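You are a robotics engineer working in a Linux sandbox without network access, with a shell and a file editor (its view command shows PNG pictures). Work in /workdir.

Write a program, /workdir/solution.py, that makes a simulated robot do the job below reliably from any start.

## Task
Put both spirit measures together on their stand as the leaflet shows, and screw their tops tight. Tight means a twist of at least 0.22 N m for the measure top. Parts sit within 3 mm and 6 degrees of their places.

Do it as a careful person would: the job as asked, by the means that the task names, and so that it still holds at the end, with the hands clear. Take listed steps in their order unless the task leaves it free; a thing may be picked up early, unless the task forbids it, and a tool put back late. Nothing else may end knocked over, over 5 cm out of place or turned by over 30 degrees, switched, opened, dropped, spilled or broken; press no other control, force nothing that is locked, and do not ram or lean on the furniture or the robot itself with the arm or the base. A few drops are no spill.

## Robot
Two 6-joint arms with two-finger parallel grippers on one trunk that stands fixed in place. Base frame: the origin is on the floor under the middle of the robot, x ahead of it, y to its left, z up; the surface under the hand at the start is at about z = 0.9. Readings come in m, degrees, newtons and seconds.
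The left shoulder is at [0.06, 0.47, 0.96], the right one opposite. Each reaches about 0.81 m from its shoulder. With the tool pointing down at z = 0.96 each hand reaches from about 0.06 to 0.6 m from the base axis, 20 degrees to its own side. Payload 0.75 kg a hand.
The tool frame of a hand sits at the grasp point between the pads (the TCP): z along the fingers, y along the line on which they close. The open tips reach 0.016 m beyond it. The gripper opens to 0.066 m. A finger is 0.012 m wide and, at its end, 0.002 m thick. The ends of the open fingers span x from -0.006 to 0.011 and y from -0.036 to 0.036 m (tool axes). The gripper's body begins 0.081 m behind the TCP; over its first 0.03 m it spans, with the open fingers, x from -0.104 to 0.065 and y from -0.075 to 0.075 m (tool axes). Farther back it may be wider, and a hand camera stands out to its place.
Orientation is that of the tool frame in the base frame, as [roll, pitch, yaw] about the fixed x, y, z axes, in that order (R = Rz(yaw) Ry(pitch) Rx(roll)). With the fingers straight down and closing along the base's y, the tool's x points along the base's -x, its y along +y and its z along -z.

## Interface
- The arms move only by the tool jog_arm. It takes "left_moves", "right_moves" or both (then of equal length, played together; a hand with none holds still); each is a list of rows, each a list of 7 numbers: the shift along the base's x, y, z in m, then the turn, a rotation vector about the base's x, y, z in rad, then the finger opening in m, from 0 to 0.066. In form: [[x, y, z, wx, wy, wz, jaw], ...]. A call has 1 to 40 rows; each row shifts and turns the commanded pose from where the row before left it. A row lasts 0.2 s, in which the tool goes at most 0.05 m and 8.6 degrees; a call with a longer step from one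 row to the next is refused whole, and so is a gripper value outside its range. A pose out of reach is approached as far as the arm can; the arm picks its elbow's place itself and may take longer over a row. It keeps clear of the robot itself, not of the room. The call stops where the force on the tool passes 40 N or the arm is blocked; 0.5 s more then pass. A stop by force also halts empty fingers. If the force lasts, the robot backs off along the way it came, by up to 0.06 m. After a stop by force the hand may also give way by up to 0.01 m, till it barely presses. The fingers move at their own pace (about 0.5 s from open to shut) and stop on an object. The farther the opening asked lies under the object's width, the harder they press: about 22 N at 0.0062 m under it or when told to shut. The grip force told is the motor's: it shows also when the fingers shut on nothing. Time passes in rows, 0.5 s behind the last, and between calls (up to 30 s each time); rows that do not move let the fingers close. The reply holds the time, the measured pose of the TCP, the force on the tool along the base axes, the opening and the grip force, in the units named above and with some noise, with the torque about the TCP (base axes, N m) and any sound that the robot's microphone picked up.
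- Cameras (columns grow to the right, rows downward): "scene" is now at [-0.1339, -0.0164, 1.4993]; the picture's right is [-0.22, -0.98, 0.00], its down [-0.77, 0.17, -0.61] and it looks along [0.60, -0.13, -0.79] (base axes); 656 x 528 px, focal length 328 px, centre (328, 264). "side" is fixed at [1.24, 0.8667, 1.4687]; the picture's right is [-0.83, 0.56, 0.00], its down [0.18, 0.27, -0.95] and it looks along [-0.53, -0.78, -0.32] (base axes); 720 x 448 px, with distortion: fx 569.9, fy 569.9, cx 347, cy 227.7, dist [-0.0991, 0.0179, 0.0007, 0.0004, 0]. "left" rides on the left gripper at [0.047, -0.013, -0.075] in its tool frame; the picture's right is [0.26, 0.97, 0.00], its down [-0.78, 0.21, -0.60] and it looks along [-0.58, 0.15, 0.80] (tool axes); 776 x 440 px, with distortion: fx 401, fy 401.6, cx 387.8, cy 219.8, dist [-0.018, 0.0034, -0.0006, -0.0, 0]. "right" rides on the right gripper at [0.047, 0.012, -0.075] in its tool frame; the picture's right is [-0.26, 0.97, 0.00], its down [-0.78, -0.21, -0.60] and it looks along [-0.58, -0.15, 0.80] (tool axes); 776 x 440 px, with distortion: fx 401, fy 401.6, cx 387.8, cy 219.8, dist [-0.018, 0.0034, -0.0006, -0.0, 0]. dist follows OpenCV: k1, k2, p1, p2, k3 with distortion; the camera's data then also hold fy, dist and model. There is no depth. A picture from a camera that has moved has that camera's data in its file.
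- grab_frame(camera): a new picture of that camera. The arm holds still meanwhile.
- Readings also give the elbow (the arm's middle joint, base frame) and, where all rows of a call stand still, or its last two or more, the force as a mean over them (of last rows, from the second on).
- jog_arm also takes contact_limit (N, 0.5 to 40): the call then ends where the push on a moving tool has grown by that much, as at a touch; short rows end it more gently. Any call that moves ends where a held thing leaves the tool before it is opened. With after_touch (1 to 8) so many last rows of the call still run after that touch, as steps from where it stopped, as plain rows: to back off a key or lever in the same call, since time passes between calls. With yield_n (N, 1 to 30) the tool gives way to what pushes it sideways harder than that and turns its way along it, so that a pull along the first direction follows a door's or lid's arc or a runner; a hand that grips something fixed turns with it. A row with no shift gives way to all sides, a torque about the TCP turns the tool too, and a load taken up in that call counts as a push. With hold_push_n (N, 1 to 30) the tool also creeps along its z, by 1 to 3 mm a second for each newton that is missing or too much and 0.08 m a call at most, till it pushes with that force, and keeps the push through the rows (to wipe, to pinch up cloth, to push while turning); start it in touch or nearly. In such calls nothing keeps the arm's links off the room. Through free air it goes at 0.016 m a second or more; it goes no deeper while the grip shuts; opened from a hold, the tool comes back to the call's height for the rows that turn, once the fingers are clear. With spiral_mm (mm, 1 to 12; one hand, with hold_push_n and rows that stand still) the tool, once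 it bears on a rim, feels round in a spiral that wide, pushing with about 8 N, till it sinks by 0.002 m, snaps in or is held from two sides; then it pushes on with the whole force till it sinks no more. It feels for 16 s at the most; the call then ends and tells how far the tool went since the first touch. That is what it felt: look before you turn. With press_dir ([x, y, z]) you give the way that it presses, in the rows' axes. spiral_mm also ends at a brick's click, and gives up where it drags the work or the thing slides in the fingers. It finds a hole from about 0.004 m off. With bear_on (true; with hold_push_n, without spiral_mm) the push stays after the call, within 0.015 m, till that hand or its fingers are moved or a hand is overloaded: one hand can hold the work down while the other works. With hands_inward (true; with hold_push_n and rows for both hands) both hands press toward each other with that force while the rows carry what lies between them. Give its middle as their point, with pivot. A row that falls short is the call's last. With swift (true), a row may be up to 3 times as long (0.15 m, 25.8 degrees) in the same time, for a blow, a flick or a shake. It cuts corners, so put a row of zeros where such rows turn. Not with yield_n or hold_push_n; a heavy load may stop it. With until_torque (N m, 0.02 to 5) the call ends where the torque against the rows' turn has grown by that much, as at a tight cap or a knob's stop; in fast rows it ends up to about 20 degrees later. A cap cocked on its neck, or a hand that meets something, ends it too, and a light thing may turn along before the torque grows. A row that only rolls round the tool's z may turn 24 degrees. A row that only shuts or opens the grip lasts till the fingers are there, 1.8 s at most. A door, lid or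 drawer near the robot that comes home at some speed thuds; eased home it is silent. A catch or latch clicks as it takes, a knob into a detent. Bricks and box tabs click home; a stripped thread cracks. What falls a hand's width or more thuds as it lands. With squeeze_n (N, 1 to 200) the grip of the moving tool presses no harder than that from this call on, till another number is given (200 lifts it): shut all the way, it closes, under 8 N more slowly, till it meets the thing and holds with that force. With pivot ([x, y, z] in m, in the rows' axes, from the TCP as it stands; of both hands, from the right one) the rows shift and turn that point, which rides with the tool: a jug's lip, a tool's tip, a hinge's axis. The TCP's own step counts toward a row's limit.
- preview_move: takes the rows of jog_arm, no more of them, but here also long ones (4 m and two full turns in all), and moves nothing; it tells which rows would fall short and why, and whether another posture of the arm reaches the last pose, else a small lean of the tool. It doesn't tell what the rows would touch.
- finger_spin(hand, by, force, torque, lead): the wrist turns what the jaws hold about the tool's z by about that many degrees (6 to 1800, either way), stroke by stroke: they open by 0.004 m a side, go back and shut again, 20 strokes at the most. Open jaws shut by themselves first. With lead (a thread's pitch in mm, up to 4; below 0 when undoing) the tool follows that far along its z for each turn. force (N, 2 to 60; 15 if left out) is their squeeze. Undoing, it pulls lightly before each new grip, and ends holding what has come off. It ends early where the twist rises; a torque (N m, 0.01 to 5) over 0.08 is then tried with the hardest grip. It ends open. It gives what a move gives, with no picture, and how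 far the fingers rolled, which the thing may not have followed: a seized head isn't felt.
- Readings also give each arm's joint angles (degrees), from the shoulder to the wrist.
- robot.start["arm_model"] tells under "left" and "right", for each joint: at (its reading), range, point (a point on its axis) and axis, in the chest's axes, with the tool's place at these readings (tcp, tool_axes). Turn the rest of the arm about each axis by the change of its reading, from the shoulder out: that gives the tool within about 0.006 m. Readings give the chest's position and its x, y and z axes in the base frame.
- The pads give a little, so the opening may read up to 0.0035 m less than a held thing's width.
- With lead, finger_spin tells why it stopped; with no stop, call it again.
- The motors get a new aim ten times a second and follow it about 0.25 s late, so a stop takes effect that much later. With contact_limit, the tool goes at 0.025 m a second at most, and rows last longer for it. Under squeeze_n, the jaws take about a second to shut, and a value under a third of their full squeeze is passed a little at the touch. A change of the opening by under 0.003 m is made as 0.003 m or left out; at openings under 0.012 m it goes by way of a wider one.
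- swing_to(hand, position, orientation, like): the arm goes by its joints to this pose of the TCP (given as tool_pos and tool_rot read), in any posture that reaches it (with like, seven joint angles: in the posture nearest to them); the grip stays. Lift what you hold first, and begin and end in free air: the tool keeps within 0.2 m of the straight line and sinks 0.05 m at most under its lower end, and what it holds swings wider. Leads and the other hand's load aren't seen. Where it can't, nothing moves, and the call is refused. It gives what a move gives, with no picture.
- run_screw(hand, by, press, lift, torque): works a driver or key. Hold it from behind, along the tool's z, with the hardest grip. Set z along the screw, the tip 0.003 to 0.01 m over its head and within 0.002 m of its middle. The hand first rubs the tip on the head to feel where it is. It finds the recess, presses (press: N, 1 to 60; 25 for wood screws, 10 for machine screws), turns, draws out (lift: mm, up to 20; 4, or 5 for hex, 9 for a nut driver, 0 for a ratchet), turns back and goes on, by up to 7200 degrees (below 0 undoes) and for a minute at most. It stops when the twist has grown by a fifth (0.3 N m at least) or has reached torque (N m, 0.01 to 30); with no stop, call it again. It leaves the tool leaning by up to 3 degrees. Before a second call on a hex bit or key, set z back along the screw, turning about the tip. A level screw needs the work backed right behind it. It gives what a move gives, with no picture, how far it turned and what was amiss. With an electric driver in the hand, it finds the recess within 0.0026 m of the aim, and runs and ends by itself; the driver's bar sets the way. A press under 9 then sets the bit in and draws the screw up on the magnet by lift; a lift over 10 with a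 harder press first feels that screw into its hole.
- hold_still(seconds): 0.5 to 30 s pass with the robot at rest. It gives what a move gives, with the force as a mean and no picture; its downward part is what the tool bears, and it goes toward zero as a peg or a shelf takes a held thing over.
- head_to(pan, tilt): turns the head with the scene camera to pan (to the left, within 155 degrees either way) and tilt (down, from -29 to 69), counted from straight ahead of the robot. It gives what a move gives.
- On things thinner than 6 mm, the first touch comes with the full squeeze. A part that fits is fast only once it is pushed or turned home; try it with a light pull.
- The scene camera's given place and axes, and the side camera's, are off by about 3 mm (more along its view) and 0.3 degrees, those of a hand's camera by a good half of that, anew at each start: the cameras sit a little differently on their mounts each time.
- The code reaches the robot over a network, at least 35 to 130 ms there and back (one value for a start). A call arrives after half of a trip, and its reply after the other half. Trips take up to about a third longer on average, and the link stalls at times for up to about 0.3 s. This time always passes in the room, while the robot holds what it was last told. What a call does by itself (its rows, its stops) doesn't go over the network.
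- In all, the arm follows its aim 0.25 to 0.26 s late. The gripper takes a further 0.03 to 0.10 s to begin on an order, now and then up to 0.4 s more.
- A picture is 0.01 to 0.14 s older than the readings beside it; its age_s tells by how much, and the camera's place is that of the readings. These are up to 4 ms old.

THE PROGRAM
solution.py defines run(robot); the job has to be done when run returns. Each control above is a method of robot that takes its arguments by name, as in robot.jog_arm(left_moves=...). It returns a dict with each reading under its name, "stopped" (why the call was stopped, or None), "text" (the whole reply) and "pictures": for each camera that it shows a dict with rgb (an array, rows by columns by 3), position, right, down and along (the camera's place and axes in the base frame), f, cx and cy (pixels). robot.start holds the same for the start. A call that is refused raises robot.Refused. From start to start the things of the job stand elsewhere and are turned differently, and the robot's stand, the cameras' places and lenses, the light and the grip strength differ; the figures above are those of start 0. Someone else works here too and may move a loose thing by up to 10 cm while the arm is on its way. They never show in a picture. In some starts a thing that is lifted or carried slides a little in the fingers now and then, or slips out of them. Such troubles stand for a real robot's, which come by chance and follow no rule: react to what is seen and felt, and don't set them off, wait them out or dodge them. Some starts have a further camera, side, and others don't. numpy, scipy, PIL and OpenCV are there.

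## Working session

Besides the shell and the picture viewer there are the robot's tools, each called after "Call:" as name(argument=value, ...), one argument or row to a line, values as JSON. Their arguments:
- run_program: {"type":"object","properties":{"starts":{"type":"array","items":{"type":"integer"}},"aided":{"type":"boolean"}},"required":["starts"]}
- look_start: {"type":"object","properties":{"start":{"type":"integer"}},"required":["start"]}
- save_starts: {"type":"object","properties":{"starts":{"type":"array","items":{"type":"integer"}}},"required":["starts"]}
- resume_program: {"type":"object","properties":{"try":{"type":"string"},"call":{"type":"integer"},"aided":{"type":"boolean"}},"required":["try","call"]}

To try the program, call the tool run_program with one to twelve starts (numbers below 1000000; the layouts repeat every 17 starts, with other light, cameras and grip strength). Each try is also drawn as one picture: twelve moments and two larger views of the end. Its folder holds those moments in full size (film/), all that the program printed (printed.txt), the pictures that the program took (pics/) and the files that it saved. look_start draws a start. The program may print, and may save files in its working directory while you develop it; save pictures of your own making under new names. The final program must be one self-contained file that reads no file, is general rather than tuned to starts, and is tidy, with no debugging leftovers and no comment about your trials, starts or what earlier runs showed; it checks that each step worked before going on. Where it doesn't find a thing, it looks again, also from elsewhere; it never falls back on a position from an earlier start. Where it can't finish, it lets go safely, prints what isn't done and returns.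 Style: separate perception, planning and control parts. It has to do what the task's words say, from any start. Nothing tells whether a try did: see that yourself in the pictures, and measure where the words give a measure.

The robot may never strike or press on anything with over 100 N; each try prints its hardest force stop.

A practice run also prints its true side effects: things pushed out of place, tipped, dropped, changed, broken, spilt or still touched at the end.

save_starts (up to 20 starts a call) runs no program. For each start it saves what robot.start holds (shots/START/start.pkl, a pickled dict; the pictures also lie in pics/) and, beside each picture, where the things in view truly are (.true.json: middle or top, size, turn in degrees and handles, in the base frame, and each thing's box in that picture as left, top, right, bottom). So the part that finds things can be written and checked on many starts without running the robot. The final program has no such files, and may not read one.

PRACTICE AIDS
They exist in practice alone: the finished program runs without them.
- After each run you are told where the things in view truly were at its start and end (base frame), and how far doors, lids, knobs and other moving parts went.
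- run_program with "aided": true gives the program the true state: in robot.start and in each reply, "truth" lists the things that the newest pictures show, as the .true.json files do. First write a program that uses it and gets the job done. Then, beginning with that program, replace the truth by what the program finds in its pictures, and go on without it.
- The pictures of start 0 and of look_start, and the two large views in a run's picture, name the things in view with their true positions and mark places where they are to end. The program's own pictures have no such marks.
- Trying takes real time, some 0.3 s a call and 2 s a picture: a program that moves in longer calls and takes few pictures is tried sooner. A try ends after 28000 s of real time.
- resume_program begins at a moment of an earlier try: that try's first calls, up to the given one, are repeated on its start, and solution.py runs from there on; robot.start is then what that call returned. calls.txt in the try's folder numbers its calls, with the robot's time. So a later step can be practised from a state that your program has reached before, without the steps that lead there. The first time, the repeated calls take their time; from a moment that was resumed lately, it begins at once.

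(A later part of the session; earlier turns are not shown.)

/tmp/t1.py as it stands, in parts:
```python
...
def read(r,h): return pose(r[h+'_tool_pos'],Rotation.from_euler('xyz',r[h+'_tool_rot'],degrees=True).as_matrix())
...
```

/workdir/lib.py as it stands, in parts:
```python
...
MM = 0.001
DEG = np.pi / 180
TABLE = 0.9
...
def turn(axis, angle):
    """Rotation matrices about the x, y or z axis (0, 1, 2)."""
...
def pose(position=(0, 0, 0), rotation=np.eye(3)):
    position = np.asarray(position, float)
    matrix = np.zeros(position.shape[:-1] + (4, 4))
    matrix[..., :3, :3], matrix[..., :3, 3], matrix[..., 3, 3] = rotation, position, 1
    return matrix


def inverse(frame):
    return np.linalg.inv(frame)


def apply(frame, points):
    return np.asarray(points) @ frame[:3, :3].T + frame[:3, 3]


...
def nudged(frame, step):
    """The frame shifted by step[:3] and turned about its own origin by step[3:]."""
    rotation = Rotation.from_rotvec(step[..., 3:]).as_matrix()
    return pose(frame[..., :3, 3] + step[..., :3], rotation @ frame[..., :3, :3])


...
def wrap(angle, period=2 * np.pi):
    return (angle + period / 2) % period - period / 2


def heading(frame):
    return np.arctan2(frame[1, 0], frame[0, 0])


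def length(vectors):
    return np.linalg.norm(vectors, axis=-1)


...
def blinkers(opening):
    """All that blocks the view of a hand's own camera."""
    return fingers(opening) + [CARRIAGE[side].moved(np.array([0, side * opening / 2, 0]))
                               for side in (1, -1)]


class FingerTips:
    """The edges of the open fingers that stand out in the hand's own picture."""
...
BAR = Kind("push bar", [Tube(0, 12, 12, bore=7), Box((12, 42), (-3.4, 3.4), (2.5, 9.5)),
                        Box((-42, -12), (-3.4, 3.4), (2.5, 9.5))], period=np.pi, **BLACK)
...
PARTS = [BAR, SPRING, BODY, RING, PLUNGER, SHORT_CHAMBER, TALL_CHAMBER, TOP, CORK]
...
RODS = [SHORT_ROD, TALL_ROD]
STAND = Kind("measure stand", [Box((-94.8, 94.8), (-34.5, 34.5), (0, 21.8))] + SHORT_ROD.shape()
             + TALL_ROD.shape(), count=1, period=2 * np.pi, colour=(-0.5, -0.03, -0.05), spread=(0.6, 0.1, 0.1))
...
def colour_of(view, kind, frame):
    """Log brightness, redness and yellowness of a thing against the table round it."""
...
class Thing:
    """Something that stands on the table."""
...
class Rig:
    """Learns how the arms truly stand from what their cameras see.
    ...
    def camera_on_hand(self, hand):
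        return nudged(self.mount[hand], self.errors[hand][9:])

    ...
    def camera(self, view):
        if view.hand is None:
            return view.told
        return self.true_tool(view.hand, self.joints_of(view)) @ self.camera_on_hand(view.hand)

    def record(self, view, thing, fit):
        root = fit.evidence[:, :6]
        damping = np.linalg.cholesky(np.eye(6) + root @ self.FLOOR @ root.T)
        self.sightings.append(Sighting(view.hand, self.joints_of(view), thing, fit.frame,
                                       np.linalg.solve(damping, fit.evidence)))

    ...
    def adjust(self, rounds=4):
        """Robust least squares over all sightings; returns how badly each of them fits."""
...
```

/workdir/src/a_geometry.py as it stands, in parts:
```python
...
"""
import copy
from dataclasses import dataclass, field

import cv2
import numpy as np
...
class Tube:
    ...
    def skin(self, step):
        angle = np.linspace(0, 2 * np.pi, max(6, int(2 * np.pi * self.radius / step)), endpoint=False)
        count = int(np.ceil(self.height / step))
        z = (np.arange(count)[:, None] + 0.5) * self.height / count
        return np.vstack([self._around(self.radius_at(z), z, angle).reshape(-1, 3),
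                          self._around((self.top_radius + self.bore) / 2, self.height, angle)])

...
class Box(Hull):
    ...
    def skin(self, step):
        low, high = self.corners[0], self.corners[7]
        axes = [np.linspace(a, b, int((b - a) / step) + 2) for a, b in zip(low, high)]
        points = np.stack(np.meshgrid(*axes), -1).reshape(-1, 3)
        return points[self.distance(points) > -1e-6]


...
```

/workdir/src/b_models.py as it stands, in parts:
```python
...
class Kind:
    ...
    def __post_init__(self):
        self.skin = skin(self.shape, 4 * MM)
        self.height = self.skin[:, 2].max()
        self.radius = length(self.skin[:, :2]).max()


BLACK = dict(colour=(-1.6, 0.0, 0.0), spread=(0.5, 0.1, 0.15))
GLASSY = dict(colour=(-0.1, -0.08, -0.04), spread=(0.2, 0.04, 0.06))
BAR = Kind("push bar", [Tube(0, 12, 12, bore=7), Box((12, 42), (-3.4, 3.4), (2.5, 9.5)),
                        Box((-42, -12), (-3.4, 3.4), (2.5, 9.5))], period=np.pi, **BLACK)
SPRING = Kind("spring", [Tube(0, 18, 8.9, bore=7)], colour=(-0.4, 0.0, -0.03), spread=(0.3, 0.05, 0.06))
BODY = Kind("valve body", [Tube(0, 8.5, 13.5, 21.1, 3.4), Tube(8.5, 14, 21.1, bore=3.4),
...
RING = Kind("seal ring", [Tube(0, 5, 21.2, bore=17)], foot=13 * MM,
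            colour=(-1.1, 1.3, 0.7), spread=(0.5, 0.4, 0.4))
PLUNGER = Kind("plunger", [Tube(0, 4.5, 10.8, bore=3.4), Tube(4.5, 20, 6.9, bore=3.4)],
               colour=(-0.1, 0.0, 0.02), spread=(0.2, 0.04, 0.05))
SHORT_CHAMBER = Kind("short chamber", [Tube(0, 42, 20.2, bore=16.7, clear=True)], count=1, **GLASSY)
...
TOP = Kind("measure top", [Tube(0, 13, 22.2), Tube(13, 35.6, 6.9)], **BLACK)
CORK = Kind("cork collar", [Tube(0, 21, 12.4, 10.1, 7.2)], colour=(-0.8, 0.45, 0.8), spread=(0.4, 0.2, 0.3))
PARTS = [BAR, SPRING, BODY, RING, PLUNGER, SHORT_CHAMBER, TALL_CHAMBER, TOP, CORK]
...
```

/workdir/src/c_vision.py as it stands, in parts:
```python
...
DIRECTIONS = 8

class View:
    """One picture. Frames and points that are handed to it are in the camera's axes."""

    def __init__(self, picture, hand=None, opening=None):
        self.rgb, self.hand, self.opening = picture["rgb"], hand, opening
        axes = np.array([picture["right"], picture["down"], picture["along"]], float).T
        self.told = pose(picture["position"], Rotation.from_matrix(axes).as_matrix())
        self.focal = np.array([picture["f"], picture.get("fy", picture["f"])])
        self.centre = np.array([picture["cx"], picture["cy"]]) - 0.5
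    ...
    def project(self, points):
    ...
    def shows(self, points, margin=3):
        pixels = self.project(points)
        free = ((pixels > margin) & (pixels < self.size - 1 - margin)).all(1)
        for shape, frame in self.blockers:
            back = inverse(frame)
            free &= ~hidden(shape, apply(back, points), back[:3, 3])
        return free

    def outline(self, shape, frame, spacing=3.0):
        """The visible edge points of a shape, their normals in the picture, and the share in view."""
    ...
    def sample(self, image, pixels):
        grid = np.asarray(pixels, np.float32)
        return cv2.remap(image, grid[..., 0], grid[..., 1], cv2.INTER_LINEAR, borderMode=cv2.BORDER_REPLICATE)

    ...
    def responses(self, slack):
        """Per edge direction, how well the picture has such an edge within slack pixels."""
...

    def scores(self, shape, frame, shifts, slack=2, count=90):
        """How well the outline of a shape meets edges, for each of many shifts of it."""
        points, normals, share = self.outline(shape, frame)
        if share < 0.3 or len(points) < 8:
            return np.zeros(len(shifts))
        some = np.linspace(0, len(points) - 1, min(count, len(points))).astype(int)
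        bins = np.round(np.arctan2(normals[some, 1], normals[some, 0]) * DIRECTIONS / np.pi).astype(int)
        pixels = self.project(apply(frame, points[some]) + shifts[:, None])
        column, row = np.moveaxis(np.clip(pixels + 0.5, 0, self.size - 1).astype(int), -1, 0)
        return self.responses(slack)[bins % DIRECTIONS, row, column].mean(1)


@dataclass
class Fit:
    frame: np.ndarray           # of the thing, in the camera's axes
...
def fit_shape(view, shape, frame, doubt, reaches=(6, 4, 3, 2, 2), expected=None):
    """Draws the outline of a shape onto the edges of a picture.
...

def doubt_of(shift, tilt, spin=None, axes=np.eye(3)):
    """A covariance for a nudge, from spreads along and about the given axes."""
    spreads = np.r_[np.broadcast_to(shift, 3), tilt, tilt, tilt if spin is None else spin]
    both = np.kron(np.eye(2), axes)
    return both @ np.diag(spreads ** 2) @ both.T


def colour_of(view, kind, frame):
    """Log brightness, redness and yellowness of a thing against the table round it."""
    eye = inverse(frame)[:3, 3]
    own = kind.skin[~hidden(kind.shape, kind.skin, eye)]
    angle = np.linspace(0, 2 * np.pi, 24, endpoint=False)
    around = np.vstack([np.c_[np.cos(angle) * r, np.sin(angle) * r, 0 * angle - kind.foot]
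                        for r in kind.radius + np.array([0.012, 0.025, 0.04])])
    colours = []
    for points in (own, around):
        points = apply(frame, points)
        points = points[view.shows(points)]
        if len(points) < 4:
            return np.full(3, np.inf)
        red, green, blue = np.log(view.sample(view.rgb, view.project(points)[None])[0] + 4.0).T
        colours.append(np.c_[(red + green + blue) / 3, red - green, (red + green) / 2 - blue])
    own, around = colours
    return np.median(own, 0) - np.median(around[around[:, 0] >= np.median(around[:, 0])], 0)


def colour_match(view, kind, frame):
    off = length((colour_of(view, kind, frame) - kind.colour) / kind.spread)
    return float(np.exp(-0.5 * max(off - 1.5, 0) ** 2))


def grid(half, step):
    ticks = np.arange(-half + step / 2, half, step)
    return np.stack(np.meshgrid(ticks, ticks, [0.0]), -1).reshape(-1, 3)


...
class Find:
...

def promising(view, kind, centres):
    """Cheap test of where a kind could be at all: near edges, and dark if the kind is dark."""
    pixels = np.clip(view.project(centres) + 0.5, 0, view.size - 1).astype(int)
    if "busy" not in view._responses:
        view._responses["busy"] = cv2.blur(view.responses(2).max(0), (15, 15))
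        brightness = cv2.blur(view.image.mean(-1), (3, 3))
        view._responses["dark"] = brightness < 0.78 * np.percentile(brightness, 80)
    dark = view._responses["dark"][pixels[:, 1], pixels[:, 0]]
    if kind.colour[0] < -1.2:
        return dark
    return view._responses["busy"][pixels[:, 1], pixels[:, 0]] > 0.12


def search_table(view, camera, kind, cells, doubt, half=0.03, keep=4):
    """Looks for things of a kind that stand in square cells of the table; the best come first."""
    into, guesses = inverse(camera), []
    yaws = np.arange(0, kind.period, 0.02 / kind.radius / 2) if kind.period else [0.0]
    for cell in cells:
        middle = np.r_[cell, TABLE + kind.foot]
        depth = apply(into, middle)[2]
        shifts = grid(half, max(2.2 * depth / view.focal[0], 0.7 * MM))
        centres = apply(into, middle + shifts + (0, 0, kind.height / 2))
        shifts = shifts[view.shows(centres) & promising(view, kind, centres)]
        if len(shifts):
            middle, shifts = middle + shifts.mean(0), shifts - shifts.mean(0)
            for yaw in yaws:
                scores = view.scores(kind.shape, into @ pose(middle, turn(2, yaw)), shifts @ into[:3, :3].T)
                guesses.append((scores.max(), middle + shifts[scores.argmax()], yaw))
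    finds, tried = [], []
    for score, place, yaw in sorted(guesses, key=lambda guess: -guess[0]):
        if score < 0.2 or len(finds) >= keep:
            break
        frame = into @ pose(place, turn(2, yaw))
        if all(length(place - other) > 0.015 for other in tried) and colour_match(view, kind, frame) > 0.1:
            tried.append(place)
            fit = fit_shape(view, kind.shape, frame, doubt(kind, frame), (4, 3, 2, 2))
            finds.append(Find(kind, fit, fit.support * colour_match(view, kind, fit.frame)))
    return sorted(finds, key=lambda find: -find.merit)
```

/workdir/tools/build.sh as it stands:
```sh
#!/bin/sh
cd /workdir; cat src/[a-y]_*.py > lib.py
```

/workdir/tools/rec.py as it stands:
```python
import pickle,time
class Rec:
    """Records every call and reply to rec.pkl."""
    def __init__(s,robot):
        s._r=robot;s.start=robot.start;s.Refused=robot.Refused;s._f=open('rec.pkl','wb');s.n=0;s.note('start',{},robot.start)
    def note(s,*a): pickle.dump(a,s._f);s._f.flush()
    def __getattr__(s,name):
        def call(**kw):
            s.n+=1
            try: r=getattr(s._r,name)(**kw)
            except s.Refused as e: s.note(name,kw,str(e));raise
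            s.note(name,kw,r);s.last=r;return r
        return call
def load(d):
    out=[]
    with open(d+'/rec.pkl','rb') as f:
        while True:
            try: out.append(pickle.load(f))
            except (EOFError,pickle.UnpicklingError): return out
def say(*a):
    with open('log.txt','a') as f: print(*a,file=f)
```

```bash
cd /workdir; python - <<'EOF'
s=open('src/c_vision.py').read()
a=s.index("    def scores(");b=s.index("@dataclass\nclass Fit")
s=s[:a]+'''    def scores(self, shape, frame, steps, slack=2, count=90):
        """How well the outline of a shape meets edges, for each of many small nudges of it."""
        points, normals, share = self.outline(shape, frame)
        if share < 0.2 or len(points) < 8:
            return np.zeros(len(steps))
        some = np.linspace(0, len(points) - 1, min(count, len(points))).astype(int)
        bins = np.round(np.arctan2(normals[some, 1], normals[some, 0]) * DIRECTIONS / np.pi).astype(int)
        arms = points[some] @ frame[:3, :3].T
        spins = np.stack([np.cross(axis, arms) for axis in np.eye(3)]).reshape(3, -1)
        seen = frame[:3, 3] + arms + steps[:, None, :3] + (steps[:, 3:] @ spins).reshape(len(steps), -1, 3)
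        column, row = np.moveaxis(np.clip(self.project(seen) + 0.5, 0, self.size - 1).astype(int), -1, 0)
        return self.responses(slack)[bins % DIRECTIONS, row, column].mean(1)


'''+s[b:]
a=s.index("def doubt_of(")
s=s[:a]+'''def locate(view, shape, frame, doubt, trials=3000, starts=3):
    """Finds a shape that is expected at a frame, trying many poses within the doubt first."""
    chance, root = np.random.default_rng(0), np.linalg.cholesky(doubt)
    blur = np.sqrt(doubt[0, 0] + doubt[1, 1]) * view.focal[0] / frame[2, 3]
    slack = int(np.clip(blur / 6, 2, 4))
    draws = chance.normal(size=(trials, 6)) * 1.3
    scores = view.scores(shape, frame, draws @ root.T, slack)
    fits = []
    for draw in draws[np.argsort(-scores)[:starts]]:
        near = draw + chance.normal(size=(400, 6)) * np.geomspace(0.03, 0.4, 400)[:, None]
        best = near[view.scores(shape, frame, near @ root.T, slack).argmax()]
        fits.append(fit_shape(view, shape, nudged(frame, root @ best), doubt, (2 * slack, 4, 3, 2, 2), frame))
    return max(fits, key=lambda fit: fit.support * np.sqrt(fit.share))


'''+s[a:]
s=s.replace("""def doubt_of(shift, tilt, spin=None, axes=np.eye(3)):
    \"\"\"A covariance for a nudge, from spreads along and about the given axes.\"\"\"
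    spreads = np.r_[np.broadcast_to(shift, 3), tilt, tilt, tilt if spin is None else spin]
    both = np.kron(np.eye(2), axes)
""","""def doubt_of(frame, shift, tilt, spin=None):
    \"\"\"A covariance for a nudge of a frame, from spreads along and about its own axes.\"\"\"
    spreads = np.r_[np.broadcast_to(shift, 3), tilt, tilt, tilt if spin is None else spin]
    both = np.kron(np.eye(2), frame[:3, :3])
""")
a=s.index("def search_table(")
s=s[:a]+'''def search_table(view, camera, kind, cells, keep=4, half=0.03):
    """Looks for things of a kind that stand in square cells of the table; the best come first."""
    into, guesses = inverse(camera), []
    yaws = np.arange(0, kind.period, 12 * DEG if kind is BAR else 6 * DEG) if kind.period else [0.0]
    for cell in cells:
        middle = np.r_[cell, TABLE + kind.foot]
        shifts = grid(half, max(2.2 * apply(into, middle)[2] / view.focal[0], 0.7 * MM))
        centres = apply(into, middle + shifts + (0, 0, min(kind.height / 2, 0.02)))
        shifts = shifts[view.shows(centres) & promising(view, kind, centres)]
        if len(shifts):
            middle, shifts = middle + shifts.mean(0), shifts - shifts.mean(0)
            steps = np.c_[shifts @ into[:3, :3].T, 0 * shifts]
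            for yaw in yaws:
                scores = view.scores(kind.shape, into @ pose(middle, turn(2, yaw)), steps)
                guesses.append((scores.max(), middle + shifts[scores.argmax()], yaw))
    finds, tried = [], []
    for score, place, yaw in sorted(guesses, key=lambda guess: -guess[0]):
        if score < 0.2 or len(finds) >= keep:
            break
        frame = into @ pose(place, turn(2, yaw))
        fresh = all(length(place - other) > 0.015 or abs(wrap(yaw - turned)) > 2.9 for other, turned in tried)
        if fresh and colour_match(view, kind, frame) > 0.1:
            tried.append((place, yaw))
            doubt = doubt_of(frame, (0.01, 0.01, 0.003), 0.7 * DEG, 10 * DEG if kind.period else 0.1 * DEG)
            fit = fit_shape(view, kind.shape, frame, doubt, (4, 3, 2, 2))
            finds.append(Find(kind, fit, fit.support * colour_match(view, kind, fit.frame)))
    return sorted(finds, key=lambda find: -find.merit)


'''
open('src/c_vision.py','w').write(s)
EOF
cat > src/d_world2.py <<'EOF'
def place_of(frame):
    return np.r_[frame[:2, 3], heading(frame)]


def cells_over(low, high, size=0.06):
    return [(x, y) for x in np.arange(low[0], high[0], size) + size / 2
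            for y in np.arange(low[1], high[1], size) + size / 2]


class Bench:
    """What is known about the table: the stand, the parts on its rods, and the loose parts."""

    def __init__(self, rig):
        self.rig = rig
        self.stand = None
        self.loose = []
        self.stacks = {rod: [] for rod in RODS}

    def find_stand(self, view):
        finds = search_table(view, view.told, STAND, cells_over((0.25, -0.3), (0.7, 0.3)))
        if finds and finds[0].merit > 0.4:
            self.stand = Thing(STAND, place_of(view.told @ finds[0].fit.frame))
        return finds

    def learn_fingers(self, view):
        """Sights the hand's own fingers, which tells how the camera sits on it."""
        frame = inverse(self.rig.camera_on_hand(view.hand))
        blockers, view.blockers = view.blockers, []
        fit = locate(view, [FingerTips(view.opening)], frame, doubt_of(frame, 2 * MM, 0.004))
        view.blockers = blockers
        if fit.support > 0.6:
            self.rig.record(view, None, fit)
        return fit

    def learn_arm(self, view):
        """Sights the stand with an arm whose errors may still be large."""
        frame = inverse(self.rig.camera(view)) @ self.stand.frame
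        swing = np.vstack([np.cross(np.eye(3), frame[:3, 3] + (0, 0, 0.08)).T, np.eye(3)])
        known = any(s.hand == view.hand and s.thing for s in self.rig.sightings)
        doubt = swing @ swing.T * (0.02 if known else 0.035) ** 2 + doubt_of(frame, 0.005, 0.003, 0.015)
        fits = [locate(view, STAND.shape, frame @ pose(rotation=turn(2, flip)), doubt, trials=12000)
                for flip in ([0.0] if any(s.thing for s in self.rig.sightings) else [0.0, np.pi])]
        best = max(fits, key=lambda fit: fit.support)
        if best.support > 0.5:
            self.stand.place[2] += np.pi * (best is not fits[0])
            self.rig.record(view, self.stand, best)
            self.rig.adjust(6)
        return fits


EOF
tools/build.sh
cat > /tmp/t2.py <<'EOF'
import sys; sys.path[:0]=['/workdir','/workdir/tools']
from rec import load
from lib import *
import time,pickle
np.set_printoptions(precision=1,suppress=True,linewidth=200)
for s in sys.argv[1:]:
    R=load(f'runs/013_start{s}');rig=Rig(R[0][2]);b=Bench(rig);G=[(kw['camera'],r) for n,kw,r in R if n=='grab_frame']
    truth={(t['name'],tuple(t['centre'])):t for c,r in G for t in r['truth']};st=[t for t in truth.values() if 'stand' in t['name']][0]
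    t0=time.time();f=b.find_stand(View(G[0][1]['pictures']['scene']));o=f'{s} scene {[round(x.merit,2) for x in f]} {(b.stand.place[:2]-st["centre"][:2])*1000} {wrap(b.stand.place[2]-st["yaw"]*DEG)/DEG:.0f} {time.time()-t0:.1f}s |'
    V=[]
    for c,r in G[1:]:
        v=View(r['pictures'][c],c,.066);V.append(v)
    for i in (0,1,6,7):
        v=V[i];o+=f' f{b.learn_fingers(v).support:.2f}';rig.adjust(3);v.blockers=[(blinkers(.066),inverse(rig.camera_on_hand(v.hand)))]
        o+=' '+'/'.join(f'{f.support:.2f}' for f in b.learn_arm(v))
    print(o,rig.adjust(),f'{wrap(b.stand.place[2]-st["yaw"]*DEG)/DEG:.1f} {time.time()-t0:.1f}s')
    for v in V: v._responses={}
    pickle.dump((rig.errors,b.stand.place),open(f'/tmp/cal{s}.pkl','wb'))
EOF
export OMP_NUM_THREADS=1; python /tmp/t2.py 0 1 2 3 4 5 > /tmp/o1 & python /tmp/t2.py 6 7 8 9 10 11; wait; cat /tmp/o1
```

```text
6 scene [0.9, 0.88, 0.63, 0.63] [ 5.3 -0.9] 0 8.6s | f0.88 0.79/0.76 f0.98 0.85 f0.96 0.79 f0.96 0.80 [1.2 1.7 1.6 0.9 1.  0.8 1.6 2.5] 0.4 10.0s
7 scene [0.87, 0.83, 0.57, 0.56] [2.2 5. ] 1 8.6s | f0.82 0.73/0.67 f0.96 0.79 f0.94 0.80 f0.94 0.81 [2.4 3.6 2.6 1.4 1.4 1.6 1.5 1.4] -0.6 10.0s
8 scene [0.82, 0.79, 0.65, 0.6] [-1.3 -1.1] 1 8.4s | f0.84 0.74/0.71 f0.95 0.83 f0.91 0.73 f0.96 0.75 [1.1 1.4 1.4 7.  1.2 1.8 1.2 1.3] 0.7 9.8s
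9 scene [0.91, 0.84, 0.67, 0.48] [5.  3.1] -1 9.0s | f0.90 0.83/0.79 f0.96 0.85 f0.89 0.84 f0.97 0.86 [1.4 0.9 1.7 1.3 1.1 1.1 1.2 1.4] 0.2 10.2s
10 scene [0.86, 0.83, 0.66, 0.63] [ 4.1 -1.1] -2 10.0s | f0.87 0.78/0.76 f0.98 0.85 f0.96 0.84 f0.94 0.86 [1.6 2.5 1.9 1.3 1.3 1.1 1.5 1.6] -0.1 11.6s
11 scene [0.82, 0.8, 0.58, 0.56] [2.9 2.2] -0 11.3s | f0.89 0.76/0.73 f0.94 0.83 f0.83 0.77 f0.92 0.81 [1.7 1.3 2.4 2.  0.9 1.  1.5 1.3] -0.5 12.8s
0 scene [0.74, 0.71, 0.69, 0.52] [7.1 4.9] -4 9.5s | f0.91 0.76/0.72 f0.96 0.85 f0.96 0.80 f0.93 0.83 [1.6 1.6 1.7 1.8 0.6 0.5 0.6 1.2] -0.7 10.8s
1 scene [0.88, 0.86, 0.53, 0.46] [-0.7  1.2] 1 9.2s | f0.92 0.77/0.75 f0.97 0.83 f0.92 0.84 f0.96 0.88 [1.3 0.8 1.9 1.  1.1 1.3 1.1 1.4] 1.2 10.4s
2 scene [0.86, 0.83, 0.57, 0.54] [ 7.8 -0.1] -1 8.8s | f0.86 0.72/0.69 f0.96 0.77 f0.96 0.83 f0.94 0.84 [1.  1.4 2.1 1.4 1.3 1.3 1.3 1.1] -1.1 10.1s
3 scene [0.81, 0.78, 0.54, 0.51] [-0.2 -0.5] -2 9.5s | f0.90 0.76/0.72 f0.92 0.80 f0.93 0.77 f0.95 0.77 [1.3 1.6 1.2 1.9 0.9 1.  0.7 2.9] -1.8 10.8s
4 scene [0.86, 0.84, 0.52, 0.46] [ 0.9 -0.2] 1 11.2s | f0.93 0.81/0.77 f0.97 0.77 f0.93 0.82 f0.96 0.77 [1.6 4.  1.8 0.8 1.  1.4 1.4 9.3] -1.2 12.6s
5 scene [0.86, 0.82, 0.54, 0.52] [ 1.6 -5.5] 0 11.0s | f0.90 0.84/0.81 f0.95 0.92 f0.91 0.82 f0.96 0.81 [0.5 1.1 0.6 1.6 0.8 0.6 2.  2.3] -0.9 12.6s
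```

```bash
cd /workdir; cat > /tmp/t3.py <<'EOF'
import sys; sys.path[:0]=['/workdir','/workdir/tools']
from rec import load
from lib import *
import lib,time,pickle
for k in PARTS: k.spread=tuple(np.array(k.spread)*2)
for s in sys.argv[1:]:
    R=load(f'runs/013_start{s}');rig=Rig(R[0][2]);G=[(kw['camera'],r) for n,kw,r in R if n=='grab_frame']
    rig.errors,place=pickle.load(open(f'/tmp/cal{s}.pkl','rb'))
    truth=list({(t['name'],tuple(t['centre'])):t for c,r in G for t in r['truth']}.values());st=[t for t in truth if 'stand' in t['name']][0]
    out=[];t0=time.time()
    for i,(c,r) in enumerate(G[1:]):
        v=View(r['pictures'][c],c,.066);cam=rig.camera(v);v.blockers=[(blinkers(.066),inverse(rig.camera_on_hand(c))),(STAND.shape,inverse(cam)@Thing(STAND,place).frame)]
        cells=[p for p in cells_over((place[0]-.2,-.78),(place[0]+.2,.6)) if length(np.r_[p,TABLE]-cam[:3,3])<.5]
        for k in PARTS:
            for f in search_table(v,cam,k,cells,keep=5):
                p=(cam@f.fit.frame)[:3,3];d=[length(p[:2]-place[:2]+st['centre'][:2]-t['centre'][:2]) for t in truth];j=np.argmin(d)
                out.append(dict(s=s,i=i,kind=k.name,p=p,near=truth[j]['name'] if d[j]<.03 else None,j=j,d=d[j],sup=f.fit.support,share=f.fit.share,col=colour_of(v,k,f.fit.frame),depth=f.fit.frame[2,3],frame=f.fit.frame))
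    print(s,len(out),len(truth),round(time.time()-t0,1));pickle.dump((out,truth),open(f'/tmp/det{s}.pkl','wb'))
EOF
export OMP_NUM_THREADS=1; python /tmp/t3.py 0 1 2 3 4 5 > /tmp/o1 & python /tmp/t3.py 6 7 8 9 10 11; wait
cat > /tmp/t4.py <<'EOF'
import pickle,numpy as np,collections
np.set_printoptions(precision=2,suppress=True,linewidth=200)
D=[pickle.load(open(f'/tmp/det{s}.pkl','rb')) for s in range(12)];A=[o for d,t in D for o in d]
for k in dict.fromkeys(o['kind'] for o in A):
    T=[o for o in A if o['kind']==k and o['near']==k and o['d']<.015];F=[o for o in A if o['kind']==k and o['near']!=k]
    C=np.array([o['col'] for o in T if o['share']>.7]);q=np.percentile([o['sup'] for o in T if o['share']>.7],[2,10,50])
    print(f'{k:14}',len(T),'seen',len({(o['s'],o['j']) for o in T}),'of',sum(t['name']==k for d,tt in D for t in tt),'sup',q,'col',np.median(C,0),np.percentile(C,2,0),np.percentile(C,98,0))
    by=collections.defaultdict(list)
    for o in F:
        if o['share']>.6 and o['sup']>q[1]-.15: by[o['near']].append(o['sup'])
    print('      false',{n:(len(v),round(max(v),2)) for n,v in by.items()})
EOF
python /tmp/t4.py
```

```text
6 499 16 67.6
7 477 16 64.2
8 457 16 62.0
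9 503 16 62.9
10 487 16 60.4
11 457 16 58.6
push bar       76 seen 24 of 24 sup [0.48 0.55 0.68] col [-1.34  0.02  0.04] [-1.48  0.    0.02] [-1.11  0.03  0.07]
      false {None: (120, 0.59), 'plunger': (1, 0.41), 'cork collar': (10, 0.56), 'seal ring': (29, 0.61)}
spring         82 seen 24 of 24 sup [0.53 0.6  0.72] col [-0.51 -0.01 -0.01] [-0.7  -0.02 -0.03] [-0.4   0.    0.01]
      false {None: (48, 0.65), 'plunger': (37, 0.61), 'push bar': (57, 0.68), 'seal ring': (47, 0.72), 'valve body': (10, 0.53), 'measure top': (4, 0.61)}
valve body     58 seen 23 of 24 sup [0.31 0.5  0.74] col [-1.39  0.03  0.06] [-1.52  0.    0.03] [-1.1   0.04  0.08]
      false {None: (85, 0.52), 'push bar': (21, 0.53), 'plunger': (2, 0.42), 'seal ring': (69, 0.66), 'spring': (4, 0.45), 'cork collar': (4, 0.43), 'measure top': (11, 0.47), 'short chamber': (1, 0.39)}
seal ring      67 seen 24 of 24 sup [0.62 0.76 0.89] col [-0.95  0.89  0.52] [-1.16  0.08  0.06] [-0.88  0.99  0.59]
      false {'valve body': (10, 0.7)}
plunger        81 seen 24 of 24 sup [0.62 0.69 0.81] col [-0.35 -0.    0.02] [-0.59 -0.01  0.  ] [-0.25  0.01  0.05]
      false {'spring': (60, 0.77), 'push bar': (5, 0.62), 'seal ring': (17, 0.65)}
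short chamber  29 seen 11 of 12 sup [0.44 0.48 0.58] col [-0.25 -0.07 -0.04] [-0.32 -0.07 -0.05] [-0.2  -0.06 -0.03]
      false {'spring': (4, 0.53), 'valve body': (43, 0.48), None: (101, 0.54), 'plunger': (6, 0.46), 'seal ring': (56, 0.64), 'measure top': (2, 0.36), 'tall chamber': (1, 0.49), 'cork collar': (1, 0.41)}
tall chamber   6 seen 5 of 12 sup [0.5  0.5  0.55] col [-0.29 -0.07 -0.04] [-0.36 -0.08 -0.07] [-0.14 -0.05 -0.03]
      false {None: (78, 0.58), 'short chamber': (7, 0.52), 'seal ring': (6, 0.5), 'valve body': (4, 0.47), 'plunger': (3, 0.37), 'measure top': (1, 0.37), 'cork collar': (1, 0.38), 'spring': (1, 0.42)}
measure top    27 seen 12 of 12 sup [0.65 0.67 0.76] col [-1.51  0.03  0.07] [-1.63  0.02  0.04] [-1.44  0.05  0.12]
      false {'valve body': (34, 0.69), 'seal ring': (38, 0.66), None: (24, 0.83)}
cork collar    62 seen 24 of 24 sup [0.7  0.77 0.86] col [-0.81  0.24  0.44] [-1.02  0.21  0.36] [-0.68  0.26  0.51]
      false {'spring': (5, 0.66), 'seal ring': (9, 0.69), 'push bar': (2, 0.66)}
```

```bash
cd /workdir; python - <<'EOF'
s=open('src/b_models.py').read()
s=s.replace("BLACK = dict(colour=(-1.6, 0.0, 0.0), spread=(0.5, 0.1, 0.15))","BLACK = dict(colour=(-1.4, 0.025, 0.055), spread=(0.2, 0.025, 0.035))")
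s=s.replace("GLASSY = dict(colour=(-0.1, -0.08, -0.04), spread=(0.2, 0.04, 0.06))","GLASSY = dict(colour=(-0.26, -0.07, -0.042), spread=(0.12, 0.018, 0.022))")
s=s.replace("colour=(-0.4, 0.0, -0.03), spread=(0.3, 0.05, 0.06))","colour=(-0.52, -0.01, -0.01), spread=(0.14, 0.018, 0.018))")
s=s.replace("colour=(-1.1, 1.3, 0.7), spread=(0.5, 0.4, 0.4))","colour=(-0.97, 0.85, 0.5), spread=(0.2, 0.22, 0.16))")
s=s.replace("colour=(-0.1, 0.0, 0.02), spread=(0.2, 0.04, 0.05))","colour=(-0.36, 0.0, 0.025), spread=(0.14, 0.015, 0.018))")
s=s.replace("colour=(-0.8, 0.45, 0.8), spread=(0.4, 0.2, 0.3))","colour=(-0.82, 0.24, 0.44), spread=(0.18, 0.05, 0.08))")
s=s.replace("""        self.radius = length(self.skin[:, :2]).max()
""","""        self.radius = length(self.skin[:, :2]).max()
        core = self.skin[length(self.skin[:, :2]) < (0.013 if self.period == np.pi else 0.033)]
        inward = (1, 1, 1) if self.foot else (0.7, 0.7, 1)
        self.probes = core[np.linspace(0, len(core) - 1, 14).astype(int)] * inward
""")
open('src/b_models.py','w').write(s)
s=open('src/c_vision.py').read()
s=s.replace("import copy","import copy")
s=s.replace("""    def scores(""","""    @cached_property
    def tints(self):
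        \"\"\"Each pixel's log brightness, redness and yellowness against the table near it.\"\"\"
        colours = log_colours(cv2.GaussianBlur(self.rgb.astype(np.float32), (0, 0), 1.3))
        small = cv2.resize(colours, None, fx=1 / 8, fy=1 / 8, interpolation=cv2.INTER_AREA)
        bright = small[small[..., 0] > np.percentile(small[..., 0], 65)]
        table = np.median(bright, 0)
        plain = (small[..., 0] > table[0] - 0.5) & (length(small[..., 1:] - table[1:]) < 0.05)
        weight = plain[..., None] * np.ones(3, np.float32)
        near = cv2.GaussianBlur((small - table) * weight, (0, 0), 6) / (cv2.GaussianBlur(weight, (0, 0), 6) + 0.02)
        return colours - table - cv2.resize(near, tuple(map(int, self.size)))

    def at(self, points):
        \"\"\"Row and column of the pixels that show the points.\"\"\"
        column, row = np.moveaxis(np.clip(self.project(points) + 0.5, 0, self.size - 1).astype(int), -1, 0)
        return row, column

    def scores(""")
s=s.replace("""        column, row = np.moveaxis(np.clip(self.project(seen) + 0.5, 0, self.size - 1).astype(int), -1, 0)
        return self.responses(slack)[bins % DIRECTIONS, row, column].mean(1)""","""        return self.responses(slack)[(bins % DIRECTIONS, *self.at(seen))].mean(1)""")
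s=s.replace("""class View:""","""def log_colours(rgb):
    red, green, blue = np.moveaxis(np.log(rgb + np.float32(4)), -1, 0)
    return np.stack([(red + green + blue) / 3, red - green, (red + green) / 2 - blue], -1)


class View:""")
s=s.replace("""        red, green, blue = np.log(view.sample(view.rgb, view.project(points)[None])[0] + 4.0).T
        colours.append(np.c_[(red + green + blue) / 3, red - green, (red + green) / 2 - blue])
""","""        colours.append(view.tints[view.at(points)])
""")
a=s.index("def grid(");b=s.index("@dataclass\nclass Find");s=s[:a]+s[b:]
a=s.index("def promising(");b=s.index("    finds, tried = [], []")
s=s[:a]+'''def likely_places(view, into, kind, low, high):
    """Places on the table where the picture has the colour of a kind, grouped into small cells."""
    step = 2.5 * MM if kind is not STAND else 5 * MM
    places = np.stack(np.meshgrid(np.arange(low[0], high[0], step), np.arange(low[1], high[1], step),
                                  [TABLE + kind.foot]), -1).reshape(-1, 3)
    seen = apply(into, places + kind.probes.mean(0))
    pixels, farthest = view.project(seen), 0.55 if view.hand else 1.3
    places = places[((pixels > 0) & (pixels < view.size)).all(1) & (length(seen) < farthest)]
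    places = places[view.shows(apply(into, places + kind.probes.mean(0)))]
    alike = length((view.tints - kind.colour) / kind.spread) < 2.6
    places = places[alike[view.at(apply(into, places[:, None] + kind.probes))].mean(1) > 0.3]
    cells, members = np.unique(np.floor(places[:, :2] / 0.05), axis=0, return_inverse=True)
    return [places[members.ravel() == k] for k in range(len(cells))]


def search_table(view, camera, kind, low, high, keep=5):
    """Looks for things of a kind that stand within a rectangle of the table; the best come first."""
    into, guesses = inverse(camera), []
    yaws = np.arange(0, np.pi, 10 * DEG) if kind.period else [0.0]
    for places in likely_places(view, into, kind, low, high):
        middle = places.mean(0)
        steps = np.c_[(places - middle) @ into[:3, :3].T, 0 * places]
        for yaw in yaws:
            scores = view.scores(kind.shape, into @ pose(middle, turn(2, yaw)), steps)
            guesses.append((scores.max(), places[scores.argmax()], yaw))
'''+s[b:]
s=s.replace("""        fresh = all(length(place - other) > 0.015 or abs(wrap(yaw - turned)) > 2.9 for other, turned in tried)
        if fresh and colour_match(view, kind, frame) > 0.1:
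            tried.append((place, yaw))""","""        if all(length(place - other) > 0.015 for other in tried) and colour_match(view, kind, frame) > 0.05:
            tried.append(place)""")
open('src/c_vision.py','w').write(s)
s=open('src/a_geometry.py').read()
s=s.replace("from dataclasses import dataclass, field\n","from dataclasses import dataclass, field\nfrom functools import cached_property\n")
open('src/a_geometry.py','w').write(s)
s=open('/tmp/t3.py').read()
s=s.replace("for k in PARTS: k.spread=tuple(np.array(k.spread)*2)\n","").replace("search_table(v,cam,k,cells,keep=5)","search_table(v,cam,k,(place[0]-.2,-.78),(place[0]+.2,.6))").replace("        cells=[p for","        #cells=[p for").replace("sup=f.fit.support,","sup=f.merit,")
open('/tmp/t3.py','w').write(s)
EOF
tools/build.sh; export OMP_NUM_THREADS=1; python /tmp/t3.py 0 1 2 3 4 5 > /tmp/o1 & python /tmp/t3.py 6 7 8 9 10 11; wait; python /tmp/t4.py
```

```text
6 260 16 30.3
7 231 16 26.6
8 224 16 25.6
9 272 16 27.0
10 277 16 28.8
11 259 16 29.7
push bar       78 seen 24 of 24 sup [0.42 0.59 0.69] col [-1.26  0.02  0.04] [-1.39  0.01  0.02] [-0.97  0.03  0.06]
      false {None: (8, 0.54), 'valve body': (1, 0.46), 'measure top': (1, 0.46)}
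spring         87 seen 24 of 24 sup [0.24 0.55 0.71] col [-0.46 -0.01 -0.01] [-0.68 -0.02 -0.03] [-0.2   0.    0.01]
      false {'plunger': (21, 0.59), None: (28, 0.56), 'push bar': (5, 0.48), 'seal ring': (1, 0.53), 'cork collar': (1, 0.48)}
valve body     62 seen 24 of 24 sup [0.34 0.5  0.74] col [-1.37  0.02  0.05] [-1.55  0.01  0.03] [-1.16  0.04  0.08]
      false {None: (21, 0.51), 'measure top': (18, 0.46), 'push bar': (1, 0.41), 'seal ring': (2, 0.44)}
plunger        89 seen 24 of 24 sup [0.44 0.65 0.8 ] col [-0.31 -0.    0.02] [-0.54 -0.01 -0.  ] [-0.19  0.01  0.04]
      false {'spring': (15, 0.69), None: (3, 0.52)}
measure top    33 seen 12 of 12 sup [0.47 0.67 0.76] col [-1.46  0.03  0.06] [-1.56  0.02  0.04] [-1.36  0.04  0.1 ]
      false {'valve body': (36, 0.69), None: (23, 0.83)}
short chamber  37 seen 12 of 12 sup [0.47 0.5  0.56] col [-0.25 -0.07 -0.04] [-0.34 -0.07 -0.05] [-0.2  -0.06 -0.03]
      false {'tall chamber': (28, 0.52), None: (4, 0.47)}
tall chamber   33 seen 12 of 12 sup [0.29 0.46 0.56] col [-0.28 -0.07 -0.04] [-0.36 -0.1  -0.08] [-0.15 -0.05 -0.03]
      false {'short chamber': (21, 0.51), None: (3, 0.36)}
seal ring      66 seen 24 of 24 sup [0.72 0.78 0.89] col [-0.96  0.83  0.48] [-1.16  0.65  0.37] [-0.86  0.92  0.56]
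      false {}
cork collar    65 seen 24 of 24 sup [0.2  0.73 0.87] col [-0.76  0.23  0.41] [-0.9   0.16  0.28] [-0.64  0.25  0.46]
      false {}
```

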